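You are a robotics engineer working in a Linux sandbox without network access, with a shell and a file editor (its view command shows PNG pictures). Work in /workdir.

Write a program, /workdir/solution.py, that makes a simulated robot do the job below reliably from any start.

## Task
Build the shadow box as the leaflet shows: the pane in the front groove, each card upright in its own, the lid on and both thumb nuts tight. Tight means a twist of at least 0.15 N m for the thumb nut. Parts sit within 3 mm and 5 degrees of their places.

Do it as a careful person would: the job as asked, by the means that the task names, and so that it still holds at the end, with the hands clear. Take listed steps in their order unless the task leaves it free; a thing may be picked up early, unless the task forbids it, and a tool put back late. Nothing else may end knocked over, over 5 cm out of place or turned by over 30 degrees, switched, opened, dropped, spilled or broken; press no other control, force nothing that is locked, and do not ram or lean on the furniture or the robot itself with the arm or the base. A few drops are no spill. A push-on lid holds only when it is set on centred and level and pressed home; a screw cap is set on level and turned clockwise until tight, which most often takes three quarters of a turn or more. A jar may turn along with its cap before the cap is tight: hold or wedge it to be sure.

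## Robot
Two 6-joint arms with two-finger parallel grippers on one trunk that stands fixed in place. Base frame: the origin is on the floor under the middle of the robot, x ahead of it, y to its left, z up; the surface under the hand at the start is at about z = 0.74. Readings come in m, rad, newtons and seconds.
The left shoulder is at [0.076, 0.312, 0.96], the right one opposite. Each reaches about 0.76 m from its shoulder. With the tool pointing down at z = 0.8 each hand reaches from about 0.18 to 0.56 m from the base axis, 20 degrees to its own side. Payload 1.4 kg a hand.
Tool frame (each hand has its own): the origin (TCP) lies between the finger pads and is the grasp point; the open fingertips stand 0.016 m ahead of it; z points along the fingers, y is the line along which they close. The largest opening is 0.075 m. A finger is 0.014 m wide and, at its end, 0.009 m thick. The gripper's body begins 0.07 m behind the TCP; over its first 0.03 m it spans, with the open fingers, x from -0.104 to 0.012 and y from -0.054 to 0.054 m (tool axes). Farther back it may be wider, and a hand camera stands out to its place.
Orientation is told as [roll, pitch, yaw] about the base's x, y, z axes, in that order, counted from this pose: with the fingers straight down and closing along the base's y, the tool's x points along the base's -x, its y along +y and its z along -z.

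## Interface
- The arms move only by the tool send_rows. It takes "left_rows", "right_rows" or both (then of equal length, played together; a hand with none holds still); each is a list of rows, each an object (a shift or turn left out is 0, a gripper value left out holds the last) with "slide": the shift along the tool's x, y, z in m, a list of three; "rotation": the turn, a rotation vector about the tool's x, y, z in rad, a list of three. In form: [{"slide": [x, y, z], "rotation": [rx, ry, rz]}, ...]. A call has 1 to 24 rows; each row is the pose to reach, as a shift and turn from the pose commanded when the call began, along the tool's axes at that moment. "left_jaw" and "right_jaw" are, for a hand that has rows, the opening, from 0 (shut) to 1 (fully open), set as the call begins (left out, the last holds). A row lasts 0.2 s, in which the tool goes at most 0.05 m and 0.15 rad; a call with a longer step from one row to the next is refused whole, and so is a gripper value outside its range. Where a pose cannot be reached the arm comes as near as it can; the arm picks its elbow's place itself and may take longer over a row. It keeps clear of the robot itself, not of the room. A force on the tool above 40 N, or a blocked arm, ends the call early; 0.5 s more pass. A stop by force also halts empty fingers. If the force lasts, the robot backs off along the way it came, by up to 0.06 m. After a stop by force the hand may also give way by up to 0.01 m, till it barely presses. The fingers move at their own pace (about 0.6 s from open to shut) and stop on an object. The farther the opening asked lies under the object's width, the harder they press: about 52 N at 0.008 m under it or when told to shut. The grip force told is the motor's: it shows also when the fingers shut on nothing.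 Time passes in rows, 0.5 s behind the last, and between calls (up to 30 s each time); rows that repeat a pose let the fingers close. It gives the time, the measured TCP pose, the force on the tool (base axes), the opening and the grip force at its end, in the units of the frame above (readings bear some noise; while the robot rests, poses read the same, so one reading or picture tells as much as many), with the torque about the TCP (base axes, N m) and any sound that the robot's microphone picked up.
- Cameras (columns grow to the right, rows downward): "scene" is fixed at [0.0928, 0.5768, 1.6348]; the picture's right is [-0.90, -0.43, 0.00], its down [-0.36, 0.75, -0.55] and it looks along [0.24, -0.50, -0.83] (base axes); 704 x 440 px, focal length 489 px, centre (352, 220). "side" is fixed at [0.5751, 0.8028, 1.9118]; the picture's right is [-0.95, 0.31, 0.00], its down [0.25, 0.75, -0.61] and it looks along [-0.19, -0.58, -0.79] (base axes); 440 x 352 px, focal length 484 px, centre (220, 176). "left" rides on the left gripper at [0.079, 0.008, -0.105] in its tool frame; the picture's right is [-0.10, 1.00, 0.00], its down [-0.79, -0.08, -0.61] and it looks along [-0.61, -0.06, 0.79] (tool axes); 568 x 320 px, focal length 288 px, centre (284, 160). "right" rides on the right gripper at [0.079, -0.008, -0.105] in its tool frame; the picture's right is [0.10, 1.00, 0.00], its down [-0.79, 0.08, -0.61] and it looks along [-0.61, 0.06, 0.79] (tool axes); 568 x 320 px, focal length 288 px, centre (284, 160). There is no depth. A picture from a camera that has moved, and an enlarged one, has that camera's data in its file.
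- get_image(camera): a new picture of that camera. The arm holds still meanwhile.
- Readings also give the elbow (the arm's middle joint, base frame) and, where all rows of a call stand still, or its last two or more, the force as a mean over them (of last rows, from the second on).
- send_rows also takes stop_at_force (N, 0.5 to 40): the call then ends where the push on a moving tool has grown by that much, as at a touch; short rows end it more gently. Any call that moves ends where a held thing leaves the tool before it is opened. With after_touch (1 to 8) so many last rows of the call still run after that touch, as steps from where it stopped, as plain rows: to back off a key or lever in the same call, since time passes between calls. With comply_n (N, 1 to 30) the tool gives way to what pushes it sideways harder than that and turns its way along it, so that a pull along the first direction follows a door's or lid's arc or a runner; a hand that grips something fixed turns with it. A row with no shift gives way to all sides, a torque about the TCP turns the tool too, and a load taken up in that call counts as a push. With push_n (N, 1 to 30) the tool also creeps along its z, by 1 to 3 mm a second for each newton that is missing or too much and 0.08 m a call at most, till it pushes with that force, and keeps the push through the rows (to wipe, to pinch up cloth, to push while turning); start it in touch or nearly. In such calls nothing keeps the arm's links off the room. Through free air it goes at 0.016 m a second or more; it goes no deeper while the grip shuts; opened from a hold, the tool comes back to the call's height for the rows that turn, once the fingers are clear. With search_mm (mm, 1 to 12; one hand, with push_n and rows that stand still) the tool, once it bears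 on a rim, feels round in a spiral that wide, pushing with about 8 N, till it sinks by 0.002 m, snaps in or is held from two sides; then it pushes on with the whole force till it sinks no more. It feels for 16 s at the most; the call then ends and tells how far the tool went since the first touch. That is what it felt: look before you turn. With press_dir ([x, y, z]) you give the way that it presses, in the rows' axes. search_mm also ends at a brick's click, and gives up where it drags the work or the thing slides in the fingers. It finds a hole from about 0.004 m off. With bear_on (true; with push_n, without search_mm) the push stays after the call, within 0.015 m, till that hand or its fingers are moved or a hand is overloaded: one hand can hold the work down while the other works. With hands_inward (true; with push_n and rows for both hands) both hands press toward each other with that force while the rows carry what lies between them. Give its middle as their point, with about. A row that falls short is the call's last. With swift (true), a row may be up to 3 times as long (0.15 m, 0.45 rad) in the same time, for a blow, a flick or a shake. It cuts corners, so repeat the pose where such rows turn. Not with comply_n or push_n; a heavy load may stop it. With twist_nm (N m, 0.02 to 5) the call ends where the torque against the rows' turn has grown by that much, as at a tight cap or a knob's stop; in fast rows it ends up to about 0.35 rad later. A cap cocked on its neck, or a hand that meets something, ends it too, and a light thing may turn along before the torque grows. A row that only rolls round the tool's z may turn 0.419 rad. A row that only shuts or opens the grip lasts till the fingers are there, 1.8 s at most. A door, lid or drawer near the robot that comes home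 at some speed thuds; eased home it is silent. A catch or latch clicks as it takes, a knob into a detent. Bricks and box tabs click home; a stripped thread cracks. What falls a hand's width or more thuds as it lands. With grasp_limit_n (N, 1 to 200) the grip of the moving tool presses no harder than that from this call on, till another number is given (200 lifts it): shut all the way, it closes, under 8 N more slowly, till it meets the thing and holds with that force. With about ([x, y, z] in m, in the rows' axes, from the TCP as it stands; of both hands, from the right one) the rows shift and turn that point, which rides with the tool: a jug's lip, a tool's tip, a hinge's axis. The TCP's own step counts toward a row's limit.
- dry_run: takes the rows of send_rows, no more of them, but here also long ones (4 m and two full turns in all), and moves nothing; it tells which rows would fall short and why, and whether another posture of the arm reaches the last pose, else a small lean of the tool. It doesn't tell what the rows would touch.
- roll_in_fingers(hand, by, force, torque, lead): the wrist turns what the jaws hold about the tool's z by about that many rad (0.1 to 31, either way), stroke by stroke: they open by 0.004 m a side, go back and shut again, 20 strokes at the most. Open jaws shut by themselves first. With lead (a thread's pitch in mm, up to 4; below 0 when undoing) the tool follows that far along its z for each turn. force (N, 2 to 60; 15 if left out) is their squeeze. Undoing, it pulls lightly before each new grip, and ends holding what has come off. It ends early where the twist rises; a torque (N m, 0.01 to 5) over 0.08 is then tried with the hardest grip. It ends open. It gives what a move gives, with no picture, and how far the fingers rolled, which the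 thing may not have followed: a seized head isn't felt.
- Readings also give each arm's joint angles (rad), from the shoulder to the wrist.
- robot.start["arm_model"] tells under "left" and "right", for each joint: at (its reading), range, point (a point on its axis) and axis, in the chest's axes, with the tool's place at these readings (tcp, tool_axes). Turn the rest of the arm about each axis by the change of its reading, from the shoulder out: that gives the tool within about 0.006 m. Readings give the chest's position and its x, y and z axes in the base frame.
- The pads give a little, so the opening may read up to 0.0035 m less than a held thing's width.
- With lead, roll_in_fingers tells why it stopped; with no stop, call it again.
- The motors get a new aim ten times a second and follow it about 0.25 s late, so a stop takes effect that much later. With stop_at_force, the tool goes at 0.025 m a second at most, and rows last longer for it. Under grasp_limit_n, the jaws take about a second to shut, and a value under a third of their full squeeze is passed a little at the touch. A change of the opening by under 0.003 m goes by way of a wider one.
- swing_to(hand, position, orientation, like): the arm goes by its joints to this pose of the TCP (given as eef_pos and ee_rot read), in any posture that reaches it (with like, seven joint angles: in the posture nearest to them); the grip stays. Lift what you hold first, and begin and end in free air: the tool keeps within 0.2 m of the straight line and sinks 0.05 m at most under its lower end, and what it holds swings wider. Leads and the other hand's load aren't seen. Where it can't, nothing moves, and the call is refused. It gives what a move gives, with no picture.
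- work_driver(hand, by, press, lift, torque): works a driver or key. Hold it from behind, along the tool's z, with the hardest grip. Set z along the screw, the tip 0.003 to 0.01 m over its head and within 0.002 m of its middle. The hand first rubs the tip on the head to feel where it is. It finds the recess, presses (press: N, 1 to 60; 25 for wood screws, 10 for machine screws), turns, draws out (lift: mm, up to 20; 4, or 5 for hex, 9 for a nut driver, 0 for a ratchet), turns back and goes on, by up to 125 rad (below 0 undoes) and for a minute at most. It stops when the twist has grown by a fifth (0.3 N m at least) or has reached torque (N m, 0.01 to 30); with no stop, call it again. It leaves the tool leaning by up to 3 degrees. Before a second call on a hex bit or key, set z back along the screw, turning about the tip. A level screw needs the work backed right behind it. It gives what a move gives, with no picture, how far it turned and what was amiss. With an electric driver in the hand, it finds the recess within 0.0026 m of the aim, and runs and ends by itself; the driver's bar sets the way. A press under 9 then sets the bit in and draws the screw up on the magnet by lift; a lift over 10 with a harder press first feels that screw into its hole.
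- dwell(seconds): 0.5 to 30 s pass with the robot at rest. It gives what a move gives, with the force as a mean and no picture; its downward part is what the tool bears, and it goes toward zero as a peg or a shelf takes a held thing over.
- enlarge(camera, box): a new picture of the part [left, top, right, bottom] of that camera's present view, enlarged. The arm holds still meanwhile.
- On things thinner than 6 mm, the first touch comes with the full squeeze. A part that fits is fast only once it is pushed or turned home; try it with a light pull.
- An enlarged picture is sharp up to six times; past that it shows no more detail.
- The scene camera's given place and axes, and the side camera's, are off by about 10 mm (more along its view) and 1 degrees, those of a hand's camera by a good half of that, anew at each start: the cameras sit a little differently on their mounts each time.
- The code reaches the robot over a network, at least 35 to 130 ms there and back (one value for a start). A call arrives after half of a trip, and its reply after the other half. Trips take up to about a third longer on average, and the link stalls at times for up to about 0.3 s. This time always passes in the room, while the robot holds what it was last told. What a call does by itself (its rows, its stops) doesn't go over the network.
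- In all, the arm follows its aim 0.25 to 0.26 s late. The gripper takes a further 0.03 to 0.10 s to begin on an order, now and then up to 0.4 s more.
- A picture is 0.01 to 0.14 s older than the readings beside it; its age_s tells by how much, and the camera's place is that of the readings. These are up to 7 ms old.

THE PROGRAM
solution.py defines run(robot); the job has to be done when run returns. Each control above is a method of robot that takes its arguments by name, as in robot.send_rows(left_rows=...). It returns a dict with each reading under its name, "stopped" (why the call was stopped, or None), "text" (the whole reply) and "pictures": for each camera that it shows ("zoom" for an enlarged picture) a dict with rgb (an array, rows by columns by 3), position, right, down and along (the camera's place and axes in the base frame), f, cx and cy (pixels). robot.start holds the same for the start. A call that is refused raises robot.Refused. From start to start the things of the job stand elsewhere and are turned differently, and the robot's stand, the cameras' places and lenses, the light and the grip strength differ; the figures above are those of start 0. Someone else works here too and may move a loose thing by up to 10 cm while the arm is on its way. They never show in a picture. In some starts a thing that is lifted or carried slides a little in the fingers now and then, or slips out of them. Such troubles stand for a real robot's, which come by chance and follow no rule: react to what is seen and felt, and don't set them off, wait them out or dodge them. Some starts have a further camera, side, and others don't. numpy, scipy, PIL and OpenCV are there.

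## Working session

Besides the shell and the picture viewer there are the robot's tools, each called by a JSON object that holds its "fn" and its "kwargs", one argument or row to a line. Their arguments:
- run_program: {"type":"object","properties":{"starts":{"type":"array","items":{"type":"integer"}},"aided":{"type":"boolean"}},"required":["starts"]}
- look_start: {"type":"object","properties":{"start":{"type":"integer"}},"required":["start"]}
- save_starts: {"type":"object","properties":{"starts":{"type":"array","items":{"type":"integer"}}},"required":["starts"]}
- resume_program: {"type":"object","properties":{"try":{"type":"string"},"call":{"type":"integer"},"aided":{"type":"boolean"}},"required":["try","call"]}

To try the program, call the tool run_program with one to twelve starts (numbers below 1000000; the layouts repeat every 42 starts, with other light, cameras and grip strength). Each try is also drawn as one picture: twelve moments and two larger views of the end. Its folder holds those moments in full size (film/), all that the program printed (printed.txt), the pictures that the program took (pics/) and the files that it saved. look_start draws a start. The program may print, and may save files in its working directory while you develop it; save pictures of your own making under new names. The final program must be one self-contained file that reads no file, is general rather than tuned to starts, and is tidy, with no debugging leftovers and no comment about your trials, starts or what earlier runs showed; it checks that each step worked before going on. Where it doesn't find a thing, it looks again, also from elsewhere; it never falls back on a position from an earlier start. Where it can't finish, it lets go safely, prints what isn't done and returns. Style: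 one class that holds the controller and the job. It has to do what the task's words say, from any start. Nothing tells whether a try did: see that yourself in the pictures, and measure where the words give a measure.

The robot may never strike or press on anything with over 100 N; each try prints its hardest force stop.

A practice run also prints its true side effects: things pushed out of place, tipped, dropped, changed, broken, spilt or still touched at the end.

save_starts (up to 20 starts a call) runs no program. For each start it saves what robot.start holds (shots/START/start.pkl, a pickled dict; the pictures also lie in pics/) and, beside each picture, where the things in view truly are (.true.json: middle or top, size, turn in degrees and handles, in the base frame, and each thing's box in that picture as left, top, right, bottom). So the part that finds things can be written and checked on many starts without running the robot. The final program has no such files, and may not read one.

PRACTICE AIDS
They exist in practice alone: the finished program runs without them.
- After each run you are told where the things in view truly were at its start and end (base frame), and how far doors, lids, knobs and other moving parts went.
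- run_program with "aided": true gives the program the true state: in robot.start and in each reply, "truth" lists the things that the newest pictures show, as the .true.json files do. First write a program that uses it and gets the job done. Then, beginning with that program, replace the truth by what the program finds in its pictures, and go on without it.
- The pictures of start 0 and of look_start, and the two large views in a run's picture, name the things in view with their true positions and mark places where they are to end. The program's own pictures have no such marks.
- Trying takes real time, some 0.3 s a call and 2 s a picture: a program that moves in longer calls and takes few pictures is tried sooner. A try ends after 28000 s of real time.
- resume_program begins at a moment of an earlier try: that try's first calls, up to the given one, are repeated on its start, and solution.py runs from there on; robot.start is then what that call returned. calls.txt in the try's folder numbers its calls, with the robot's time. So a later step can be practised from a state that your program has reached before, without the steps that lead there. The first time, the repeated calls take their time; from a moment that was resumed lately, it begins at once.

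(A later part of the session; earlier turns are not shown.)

```bash
cd /workdir; for s in 44 56 57; do echo "--- $s"; tail -n 400 runs/023_start$s/log.txt | grep -v "find box" | tail -13 | cut -c1-230; done; grep -c SLIPPED runs/023_*/log.txt | tr '\n' ' '
```

```text
--- 44
289   505s     slide r [0.0 0.0 30.0] left [-11.8 -0.9 -27.6][0.0 0.0 0.0] F [-0.5 -1.1 -2.4] w 75.0
290   506s   ! send_rows | right hand out of reach, approached as far as the arm can: row 1 (row 1: the arm would meet the other arm; short by 0.012 m and 0.122 rad)
291   507s   ! send_rows | right hand out of reach, approached as far as the arm can: row 1 (row 1: the arm would meet the other arm; short by 0.011 m and 0.0 rad)
291   507s     slide r [0.0 0.0 30.0] left [-11.8 -0.9 -27.6][0.0 0.0 0.0] F [-0.4 0.6 -0.8] w 75.0
292   508s     slide l [0.0 0.0 50.0] left [3.0 1.7 1.8][-0.3 0.1 0.1] F [-0.1 -0.2 0.3] w 1.5
293   514s     travel l [0.494 0.085 0.884] left [9.4 -1.0 5.2] room 0.93 free 12 w 1.5
294   516s   ! send_rows | stopped in row 6 (left hand): the force on the tool changed by as much as was asked; the commanded pose now lies on the row's line, as far along as the tool got
294   516s     slide l [9.4 -1.0 -34.8] left [14.9 5.6 17.0][0.0 0.5 0.0] F [1.1 0.9 2.5] w 1.5
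296   518s     slide l [0.0 0.0 60.0] left [-5.5 3.0 -5.1][-0.3 -0.2 0.1] F [-0.3 0.5 -0.1] w 15.6
297   522s     travel l [0.250 0.290 1.000] left [-1.8 -1.8 0.6] room 0.15 free 100 w 74.7
298   524s     travel r [0.250 -0.290 1.000] left [-2.1 -0.2 -0.5] room 0.14 free 100 w 75.0
298   524s DONE ['backing', 'sky', 'mountain', 'hill', 'village', 'fir']
298   524s end real 1518s cpu 221s
--- 56
 72   168s     slide r [0.0 0.0 8.8] left [-3.1 0.5 -8.2][0.0 0.0 0.0] F [0.7 -2.2 -3.0] w 75.0
 73   171s   ! send_rows | right hand out of reach, approached as far as the arm can: row 1 (row 1: the arm would meet the other arm; short by 0.023 m and 0.122 rad)
 74   172s   ! send_rows | right hand out of reach, approached as far as the arm can: row 1 (row 1: the arm would meet the other arm; short by 0.009 m and 0.017 rad)
 74   172s     slide r [0.0 0.0 8.8] left [-3.1 0.5 -8.2][0.0 0.0 0.0] F [0.8 -0.7 -0.7] w 75.0
 75   173s     slide l [0.0 0.0 25.0] left [0.6 1.0 -0.5][-0.2 0.1 0.0] F [-2.3 4.4 -1.2] w 1.8
 76   181s     travel l [0.488 0.197 0.884] left [0.3 -0.7 0.3] room 0.78 free 18 w 1.8
 77   183s   ! send_rows | stopped in row 5 (left hand): the force on the tool changed by as much as was asked; the commanded pose now lies on the row's line, as far along as the tool got
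 77   183s     slide l [0.3 -0.7 -39.7] left [13.8 1.2 23.9][0.1 0.2 0.1] F [-1.4 0.1 1.0] w 1.8
 79   186s     slide l [0.0 0.0 60.0] left [0.1 -1.7 -2.1][-0.1 -0.1 0.1] F [0.4 0.0 -1.7] w 15.7
 80   189s     travel l [0.250 0.290 1.000] left [-2.6 0.8 0.1] room 0.12 free 100 w 74.9
 81   190s     travel r [0.250 -0.290 1.000] left [-1.5 -2.3 -0.4] room 0.08 free 100 w 75.1
 81   190s DONE []
 81   190s end real 852s cpu 124s
--- 57
106   189s   ALIGN True [0.3 0.5 54.9][0.4 -0.2 0.2] mid believed [0.1 0.2 54.9] true [-0.3 -0.0 54.0] tilt 0
107   192s     slide l [-0.1 0.6 -37.8] left [2.7 -0.2 1.8][-0.0 0.2 0.2] F [-1.5 2.8 7.4] w 1.8
109   196s     slide l [0.0 0.0 60.0] left [-1.3 -0.6 -3.0][-0.1 0.0 -0.1] F [1.1 1.0 -1.1] w 15.9
111   196s   find backing [110, 111] share 0.69 n 119 [-0.3 0.1 -0.1][0.1 0.3 0.0] 0.2s
111   196s   find backing [110, 111] share 0.69 n 119 [-0.4 0.1 -0.1][0.1 0.3 0.1] 0.2s
111   196s   find backing [110, 111] share 0.27 n 50 [-0.2 0.3 9.2][-0.5 -1.2 -0.5] 0.2s
111   196s   find backing [110, 111] share 0.19 n 44 [0.1 0.1 25.5][0.4 -0.5 0.1] 0.2s
111   196s   INSPECT backing [0.3 -0.4 0.2] true [-0.2 -1.0 0.0] yaw -91.0 tilt 0 box [0.293, -0.032] 89.0
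111   196s ==  before sky real 864s cpu 120s
112   202s     travel l [0.250 0.290 1.000] left [-0.3 2.0 -0.0] room 0.13 free 100 w 74.9
113   204s     travel r [0.250 -0.290 1.000] left [-2.4 0.1 2.1] room 0.08 free 100 w 74.9
113   204s DONE ['backing']
113   204s end real 874s cpu 120s
runs/023_start42/log.txt:0 runs/023_start44/log.txt:0 runs/023_start46/log.txt:0 runs/023_start47/log.txt:0 runs/023_start48/log.txt:0 runs/023_start49/log.txt:0 runs/023_start51/log.txt:0 runs/023_start52/log.txt:0 runs/023_start54/log.txt:0 runs/023_start55/log.txt:0 runs/023_start56/log.txt:0 runs/023_start57/log.txt:0 
```

```bash
cd /workdir && ls && ls runs | tail -20 && wc -l src/*.py tmp/debug.py && cat mk.sh tmp/key.sh tmp/main.py tmp/r1.py
```

```text
mk.sh
pics
runs
shots
solution.py
src
start0
tmp
019_start1
019_start11
019_start16
019_start3
019_start8
020_start0
021_start12
022_start11
023_start42
023_start44
023_start46
023_start47
023_start48
023_start49
023_start51
023_start52
023_start54
023_start55
023_start56
023_start57
   99 src/a_head.py
   45 src/b_arm.py
   97 src/c_shapes.py
  109 src/d_parts.py
   37 src/d_zgrips.py
  209 src/e_vision.py
   66 src/f_space.py
  179 src/g_motion.py
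  250 src/h_sight.py
  106 src/i_plan.py
  358 src/j_job.py
  128 tmp/debug.py
 1683 total
#!/bin/bash
# mk.sh [main-file]: development build
cat src/*.py tmp/debug.py ${1:-tmp/main.py} > solution.py && python -c "import solution"
#!/bin/bash
# key.sh run start : key lines
grep -v "  find \|    slide \|    travel \|ALIGN True\|grasped True\|SEEK .* True" /workdir/runs/$1_start$2/log.txt | cut -c1-${3:-170}
def main(b):
    b.build(); log('DONE', b.done)
RESUME = ('019_start11', 398)
def main(b):
    b.build(); log('DONE', b.done)
```

```bash
cd /workdir && cat src/a_head.py src/b_arm.py src/c_shapes.py src/d_parts.py src/d_zgrips.py
```

```text
"""Builds the shadow box: eight sheets from back to front, the lid, two thumb nuts.

Things are found by fitting the edges of their known shapes to the pictures: roughly in
the fixed camera, then closely in the hand cameras, relative to the fingers.
"""
import itertools
from types import SimpleNamespace

import cv2
import numpy as np
from scipy.optimize import least_squares, linear_sum_assignment
from scipy.sparse.csgraph import dijkstra
from scipy.spatial import ConvexHull
from scipy.spatial.transform import Rotation

MM = 0.001
DEG = np.pi / 180
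TABLE = 0.74


# ---------------------------------------------------------------- poses (4 x 4 matrices)

def shift(x=0.0, y=0.0, z=0.0):
    offset = np.stack(np.broadcast_arrays(x, y, z), -1)
    pose = np.tile(np.eye(4), offset.shape[:-1] + (1, 1))
    pose[..., :3, 3] = offset
    return pose


def turn(x=0.0, y=0.0, z=0.0):
    vector = np.stack(np.broadcast_arrays(x, y, z), -1)
    pose = np.tile(np.eye(4), vector.shape[:-1] + (1, 1))
    pose[..., :3, :3] = Rotation.from_rotvec(vector.reshape(-1, 3)).as_matrix().reshape(vector.shape + (3,))
    return pose


def inverse(pose):
    back = pose.copy()
    back[..., :3, :3] = np.swapaxes(pose[..., :3, :3], -1, -2)
    back[..., :3, 3:] = -back[..., :3, :3] @ pose[..., :3, 3:]
    return back


def apply(pose, points):
    moved = np.asarray(points) @ np.swapaxes(pose[..., :3, :3], -1, -2)
    return moved + (pose[..., None, :3, 3] if pose.ndim > 2 else pose[:3, 3])


def step_pose(step):
    return shift(*step[:3]) @ turn(*step[3:])


def step_between(a, b):
    """Shift and rotation vector that lead from pose a to pose b, in a's axes."""
    rel = inverse(a) @ b
    return np.r_[rel[:3, 3], Rotation.from_matrix(rel[:3, :3]).as_rotvec()]


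def along(a, b, shares):
    """Poses on the straight way from a to b."""
    step = np.multiply.outer(step_between(a, b), shares)
    return a @ shift(*step[:3]) @ turn(*step[3:])


def gap(a, b):
    step = step_between(a, b)
    return np.linalg.norm(step[:3]), np.linalg.norm(step[3:])


def close(a, b):
    distance, angle = gap(a, b)
    return distance < 0.022 and angle < 0.2


def standing(x, y, yaw, z=TABLE):
    return shift(x, y, z) @ turn(z=yaw)


def yaw_of(pose):
    return np.arctan2(pose[..., 1, 0], pose[..., 0, 0])


def level(pose):
    return standing(pose[0, 3], pose[1, 3], yaw_of(pose))


def wrap(angle, period=2 * np.pi):
    return (angle + period / 2) % period - period / 2


def grid(*axes):
    return np.stack(np.meshgrid(*axes, indexing='ij'), -1).reshape(-1, len(axes))


SAME = np.eye(4)
DOWN = turn(y=np.pi)
FACINGS = turn(z=np.array([0, np.pi]))


# ---------------------------------------------------------------- the arms

SIDE = {'left': -1, 'right': 1}
OTHER = {'left': 'right', 'right': 'left'}
JOINT_LOW = np.array([-2.583, -1.536, 0.035, -1.536, 0.035, -2.059])
JOINT_HIGH = np.array([3.019, 2.059, 3.054, 1.536, 3.107, 2.059])
UPPER_ARM, FOREARM, WRIST_LINK = 0.264, np.hypot(0.06, 0.245), 0.074
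FOREARM_BEND = np.arctan2(0.06, 0.245)
WRIST_TO_TCP = shift(0.044, 0, 0.1663)
CAMERA_POINT = np.array([0.079, 0, -0.105, 1])


def shoulder(hand):
    return shift(0.06, -0.3 * SIDE[hand], 0.96)


def link_poses(hand, joints):
    """Poses of the forearm (at the elbow), the wrist link and the tool."""
    q, side = np.moveaxis(np.asarray(joints), -1, 0), SIDE[hand]
    elbow = shoulder(hand) @ turn(z=side * q[0]) @ shift(0.02) @ turn(y=q[1]) @ shift(z=UPPER_ARM) @ turn(y=q[2])
    wrist = elbow @ shift(-0.06, 0, 0.245) @ turn(y=q[3])
    tool = wrist @ shift(z=WRIST_LINK) @ turn(x=side * (q[4] - np.pi / 2)) @ turn(z=side * q[5]) @ WRIST_TO_TCP
    return elbow, wrist, tool


def joints_for(hand, tool):
    """Joint angles for tool poses, and how far (0.1 m counts 1) the arm is from full stretch or its own column."""
    side, rows = SIDE[hand], np.moveaxis(tool[..., :3, :], -2, 0)
    x, y, z = (row @ inverse(WRIST_TO_TCP)[:, 3] - at for row, at in zip(rows, shoulder(hand)[:3, 3]))
    bearing = np.arctan2(y, x)
    cos, sin = np.cos(bearing)[..., None], np.sin(bearing)[..., None]
    outward, across = cos * rows[0] + sin * rows[1], cos * rows[1] - sin * rows[0]
    pitch = np.arctan2(outward[..., 2], rows[2][..., 2]) % (2 * np.pi)
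    swing = np.arcsin(np.clip(-across[..., 2], -1, 1))
    roll = np.arctan2(across[..., 0], across[..., 1])
    out, up = np.hypot(x, y) - 0.02 - WRIST_LINK * np.sin(pitch), z - WRIST_LINK * np.cos(pitch)
    span = np.hypot(out, up)
    bend = np.arccos(np.clip((span ** 2 - UPPER_ARM ** 2 - FOREARM ** 2) / (2 * UPPER_ARM * FOREARM), -1, 1))
    lift = np.arctan2(out, up) - np.arctan2(FOREARM * np.sin(bend), UPPER_ARM + FOREARM * np.cos(bend))
    bend = bend + FOREARM_BEND
    joints = np.stack([side * bearing, lift, bend, pitch - lift - bend, np.pi / 2 + side * swing, side * roll], -1)
    off_column = np.hypot(*(row @ CAMERA_POINT - at for row, at in zip(rows[:2], shoulder(hand)[:2, 3]))) - 0.075
    return joints, 10 * np.minimum(UPPER_ARM + FOREARM - span, off_column)


# ---------------------------------------------------------------- shapes (sizes in mm)

def block(xs, ys, zs):
    return grid(xs, ys, zs).astype(float)


def ring(radius, z, x=0.0, sides=24):
    angle = np.arange(sides) * 2 * np.pi / sides
    return np.c_[x + radius * np.cos(angle), radius * np.sin(angle), np.full(sides, z)]


def mirrored(solids):
    return solids + [np.asarray(solid) * [-1, 1, 1] for solid in solids]


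def facets(corners):
    """Planes and edges (two ends, two face normals) of a convex solid."""
    hull = ConvexHull(corners)
    planes, face = np.unique(hull.equations.round(6) + 0.0, axis=0, return_inverse=True)
    face = face.ravel()
    edges = [(*hull.points[np.delete(hull.simplices[i], k)], planes[face[i], :3], planes[face[j], :3])
             for i, others in enumerate(hull.neighbors) for k, j in enumerate(others)
             if face[i] < face[j]]
    return planes, edges


def hole_rim(x, z, radius):
    rim = ring(radius, z, x, 12)
    return [(a, b, np.array([0.0, 0.0, 1.0]), ([x, 0, z] - (a + b) / 2) / radius)
            for a, b in zip(rim, np.roll(rim, 1, 0))]


def spread_out(points, count):
    """So many of the points, each as far as can be from those before."""
    chosen, distance = [0], np.full(len(points), np.inf)
    while len(chosen) < count:
        distance = np.minimum(distance, np.linalg.norm(points - points[chosen[-1]], axis=1))
        chosen.append(distance.argmax())
    return points[chosen]


def balls_in(low, high):
    """Centres and radii of balls that fill a block."""
    radius = (high - low).min() / 2
    counts = 1 + np.ceil((high - low - 2.01 * radius) / max(1.4 * radius, 20 * MM)).astype(int)
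    centres = grid(*[np.linspace(a + radius, b - radius, n) for a, b, n in zip(low, high, counts)])
    return np.c_[centres, np.full(len(centres), radius)]


def make_shape(solids, colour=None, rims=(), outside=(), spacing=4.0, glass=()):
    """Convex solids, points along those edges that stand free, and points in and around them."""
    parts = [facets(solid) for solid in solids]
    shape = SimpleNamespace(colour=colour, opaque=colour is not None, solids=[solid * MM for solid in solids],
                            planes=[planes * [1, 1, 1, MM] for planes, _ in parts],
                            outside=np.reshape(outside, (-1, 3)) * MM)
    shape.screens = shape.planes * shape.opaque + [facets(solid)[0] * [1, 1, 1, MM] for solid in glass]
    shape.low, shape.high = np.vstack(shape.solids).min(0), np.vstack(shape.solids).max(0)
    shape.bounds = [(s.min(0), s.max(0)) for s in shape.solids] if len(solids) < 6 else [(shape.low, shape.high)]
    shape.balls = np.vstack([balls_in(*bounds) for bounds in shape.bounds])
    cloud = np.random.default_rng(0).uniform(shape.low, shape.high, (3000, 3))
    shape.inside = spread_out(cloud[depth_in(shape, cloud) > 0], 48)
    rows = []
    for is_rim, edges in ((0, [e for _, edges in parts for e in edges]), (1, rims)):
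        for a, b, first, second in edges:
            length = np.linalg.norm(b - a)
            count = max(1, round(length / spacing))
            rows += [np.r_[(a + (b - a) * (k + 0.5) / count) * MM, (b - a) / length, first, second, is_rim]
                     for k in range(count)]
    rows = np.array(rows)
    points, first, second = rows[:, :3], rows[:, 6:9], rows[:, 9:12]
    inward = -(first + second) / np.linalg.norm(first + second, axis=1)[:, None]
    touching = sum(depth_in(shape, points + 0.2 * MM * (normal + 0.5 * inward)) > 0 for normal in (first, second))
    rows = rows[(touching == 0) | (rows[:, 12] == 1)]
    shape.points, shape.along, shape.first, shape.second = np.split(rows[:, :12], 4, axis=1)
    shape.sharp = (shape.first * shape.second).sum(1) < 0.75
    return shape


def depth_in(shape, points):
    """How far inside the shape the points lie (below zero: outside)."""
    return np.max([-(points @ planes[:, :3].T + planes[:, 3]).max(-1) for planes in shape.planes], axis=0)


def hidden_by(shape, pose, eye, points):
    """Whether the shape lies between the eye and each point."""
    local = inverse(pose)
    eye, lines = apply(local, eye), (points - eye) @ local[:3, :3].T
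    hidden = np.zeros(len(points), bool)
    for planes in shape.screens:
        room = -(planes[:, :3] @ eye + planes[:, 3]) - 0.03 * MM
        rate = lines @ planes[:, :3].T
        with np.errstate(divide='ignore', invalid='ignore'):
            at = room / rate
        enter = np.where(rate < 0, at, 0).max(1)
        leave = np.where(rate >= 0, at, 1).min(1)
        hidden |= enter < np.minimum(leave, 1)
    return hidden


# ---------------------------------------------------------------- the parts and the hand

# A colour: hue and its leeway (degrees), least and most saturation, least and most brightness.
WOOD = (-54, 14, 0.21, 1.1, 0, 300)
PALE_WOOD = (-58, 17, 0.13, 0.65, 35, 300)
BRASS = (-77, 11, 0.45, 1.3, 35, 300)
BLACK = (0, 200, -1, 0.2, -20, 120)
WHITE = (0, 200, -1, 0.1, 120, 300)
MAT = (136, 16, 0.11, 0.25, 60, 300)

# From the back groove to the front one: colour (none: clear), and the height of the part below its window.
SHEETS = {
    'backing': ((-82, 11, 0.45, 1.4, 25, 300), 100),
    'sky': ((119, 15, 0.27, 1.0, -20, 150), 100),
    'mountain': ((67, 22, 0.22, 1.0, 10, 300), 60),
    'hill': ((179, 15, 0.25, 1.2, 10, 300), 44),
    'village': ((-4, 18, 0.4, 2.5, 0, 300), 22),
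    'fir': ((-154, 16, 0.14, 1.2, -20, 200), 18),
    'snow': ((0, 200, -1, 0.09, 100, 300), 16),
    'pane': (None, 100),
}
BOX_TOP, BOX_FLOOR, STUD_X, STUD_TOP = 119.0, 18.0, 80.0, 136.0
LID_THICK, LID_TOP, NUT_HIGH, SHEET_HIGH, HOLDER_BASE = 8.0, 26.0, 14.0, 100.0, 6.0
GROOVES = 42.0 - 12.0 * np.arange(8)
SLOTS = np.array([-72.0, -24.0, 24.0, 72.0])
IN_SLOTS = shift(0, SLOTS * MM, HOLDER_BASE * MM)
HOLDERS = {'village holder': ('village', 'snow', 'mountain', 'backing'), 'pane holder': ('pane', 'fir', 'hill', 'sky')}
NUTS = ('first nut', 'second nut')
STEPS = (*SHEETS, 'lid', *NUTS)
TURNS = {'lid': 180, **dict.fromkeys(NUTS, 1)}


def box_shape():
    half = [np.vstack([block((71, 89), (-56, 56), (BOX_FLOOR, BOX_TOP - 5)), block((73.5, 89), (-56, 56), (BOX_TOP,))])]
    for near, far in zip(np.r_[GROOVES + 2, -56], np.r_[50.3, GROOVES - 2]):
        half.append(np.vstack([block((64.7, 71), (near, far), (BOX_FLOOR, BOX_TOP - 5)),
                               block((64.7, 73.5), (near + 2.55, far - 2.55), (BOX_TOP,))]))
    return make_shape(mirrored(half) + [block((-89, 89), (-56, 56), (2, BOX_FLOOR)),
                                        block((-73.5, 73.5), (50.3, 56), (BOX_FLOOR, BOX_TOP)),
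                                        block((-64.7, 64.7), (-56, -50.2), (BOX_FLOOR, 24.4))], WOOD)


def studs_shape():
    stud = np.vstack([ring(3, BOX_TOP, STUD_X, 12), ring(3, STUD_TOP - 1, STUD_X, 12), ring(2, STUD_TOP, STUD_X, 12)])
    return make_shape(mirrored([stud]), BRASS, spacing=3.0)


def lid_shape():
    bars = mirrored([block((66, 89), (-56, 56), (0, LID_THICK))])
    bars += [block((-66, 66), (48.2 * side, 56 * side), (0, LID_THICK)) for side in (-1, 1)]
    around = np.vstack([grid((-100, 100), (-30, 0, 30), (0,)), grid((-60, -20, 20, 60), (-68, 68), (0,)),
                        grid((-50, -35, 35, 50), (-30, -10, 10, 30), (3,))])
    return make_shape(bars + [block((-8, 8), (-47.5, 47.5), (5.5, LID_TOP))], WOOD,
                      hole_rim(STUD_X, LID_THICK, 4) + hole_rim(-STUD_X, LID_THICK, 4), around,
                      glass=[block((-66, 66), (-48.2, 48.2), (2, 5))])


def holder_shape():
    rails = [block((-45, 45), (y + 2 * side, y + 8 * side), (HOLDER_BASE, 28)) for y in SLOTS for side in (-1, 1)]
    return make_shape([block((-45, 45), (-90, 90), (0, HOLDER_BASE))] + rails, PALE_WOOD)


def nut_shape():
    solids = [np.vstack([ring(12.7, 5), ring(12.7, NUT_HIGH)]), np.vstack([ring(8, 0, sides=12), ring(8, 5, sides=12)])]
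    return make_shape(solids, BRASS, hole_rim(0, NUT_HIGH, 3.2), ring(26, 7, sides=40), spacing=2.0)


def sheet_shape(colour, foot):
    thick = (-1.5, 1.5)
    if foot == SHEET_HIGH:
        return make_shape([block((-70, 70), thick, (0, SHEET_HIGH))], colour, spacing=3.0)
    bars = mirrored([block((60, 70), thick, (0, SHEET_HIGH))])
    return make_shape(bars + [block((-60, 60), thick, z) for z in ((0, foot), (90, SHEET_HIGH))], colour, spacing=3.0)


def leaflet_shape():
    mat = np.vstack([grid(np.linspace(-190, 190, 10), (-15, -35), (0,)), grid((-235, 235), (-15, 0), (0,))])
    return make_shape([np.vstack([block((-210, 210), (0, 3), (0,)), block((-210, 210), (96, 99), (265,))])],
                      WHITE, outside=mat, spacing=10.0)


def finger_shape(side):
    cuts = [block(x, (0, side * thick), (z,)) for z, x, thick in (
        (15, (-5.9, 6.2), 2.6), (-14.1, (-27.1, 8.3), 6.2), (-30, (-36.6, 9), 12), (-50, (-50.6, 9.9), 19.4),
        (-57, (-69, 10.3), 21.5), (-70, (-100, 11), 21.5))]
    return make_shape([np.vstack(pair) for pair in zip(cuts, cuts[1:])], BLACK, spacing=2.0)


SHAPES = {name: sheet_shape(*look) for name, look in SHEETS.items()}
SHAPES.update(box=box_shape(), studs=studs_shape(), lid=lid_shape(), holder=holder_shape(), nut=nut_shape(),
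              leaflet=leaflet_shape())
FINGERS = {side: finger_shape(side) for side in (-1, 1)}
# Blocks round the rest of the arm, each with the link that carries it (forearm, wrist, tool).
ARM = [(link, make_shape([block(*sides)], BLACK, spacing=100.0)) for link, sides in (
    (0, ((-90, 20), (-42, 42), (-40, 250))), (1, ((-100, 45), (-42, 42), (-45, 110))),
    (2, ((-104, 12), (-58, 58), (-100, -67))), (2, ((-82, -6), (-38, 38), (-166, -100))),
    (2, ((0, 105), (-22, 22), (-136, -92))))]
FINGER_BALLS = {side: np.c_[spread_out(shape.points, 20), np.full(20, 3 * MM)] for side, shape in FINGERS.items()}


def fingers(opening):
    return [(shape, shift(y=side * opening / 2)) for side, shape in FINGERS.items()]


def arm_parts(hand, joints, opening):
    links = link_poses(hand, joints)
    return [(shape, links[link]) for link, shape in ARM] + [(shape, links[2] @ at) for shape, at in fingers(opening)]


# ---------------------------------------------------------------- grips and seats

WIDEST, FINGERTIP = 75 * MM, 16 * MM


def pinches(walls, top, depth, spots, tilts):
    """Tool poses that pinch the top of walls which run along their x, each with how awkward it is."""
    wall, spot, flip, tilt = grid(range(len(walls)), np.array(spots) * MM, (0, np.pi), np.array(tilts) * DEG).T
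    tips = walls[wall.astype(int)] @ shift(spot, 0, (top - depth) * MM) @ turn(z=flip) @ DOWN @ turn(y=tilt)
    return tips @ shift(z=-FINGERTIP), 20 * spot ** 2 + 0.17 * tilt ** 2


def make_kind(grips, widths, opening, seats=None, moves=None):
    """How a kind of thing is gripped, what the jaws then read, its seats in the box and its moves there."""
    return SimpleNamespace(grips=grips[0], awkward=grips[1], widths=np.array(widths) * MM, opening=opening * MM,
                           seats=seats, moves=moves)


SHEET_DEPTH, SHEET_DROP, SHEET_HOVER = 14.0, 17.0, 122.0
THREAD_START, PITCH, NUT_JAWS = 6.0, 1 * MM, 40 * MM
TILTS = (-42, -30, -20, -10, 0, 12)
BOX_BLOCK = SAME, SHAPES['box'].low, SHAPES['box'].high + [0, 0, (STUD_TOP - BOX_TOP) * MM]
BOX_WALLS = np.array([shift(y=53 * MM), *(FACINGS @ shift(77 * MM) @ turn(z=np.pi / 2))])
ROLLS = turn(z=np.arange(0, 360, 20) * DEG)
ON_STUDS = shift(np.array([[-STUD_X], [STUD_X]]) * MM, 0, (BOX_TOP + LID_THICK) * MM)
KINDS = {name: make_kind(pinches(SAME[None], SHEET_HIGH, SHEET_DEPTH, (-50, -25, 0, 25, 50), TILTS), (0.9, 4.5), 34,
                         shift(0, groove * MM, BOX_FLOOR * MM) @ FACINGS, shift(z=np.array([SHEET_DROP, SHEET_HOVER]) * MM))
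         for name, groove in zip(SHEETS, GROOVES)}
KINDS.update({name: make_kind(pinches(ROLLS[:len(ROLLS) // 2], NUT_HIGH, 10.5, (0,), (0, 16)), (21, 28), 50,
                              (ON_STUDS @ ROLLS).reshape(-1, 4, 4), np.array([*turn(z=np.array([-0.6, 0.6])), shift(z=0.03)]))
              for name in NUTS})
KINDS.update({name: make_kind(pinches(IN_SLOTS[:3], SHEET_HIGH, 20, (-30, 0, 30), TILTS), (0.9, 4.5), 34) for name in HOLDERS})
KINDS.update(box=make_kind(pinches(BOX_WALLS, BOX_TOP, 25, (-35, 0, 35), TILTS), (3, 27), 50),
             lid=make_kind(pinches(turn(z=np.pi / 2)[None], LID_TOP, 16, (0,), TILTS), (12, 18), 44,
                           shift(z=BOX_TOP * MM) @ FACINGS, shift(z=np.array([0, 0.035]))))
```

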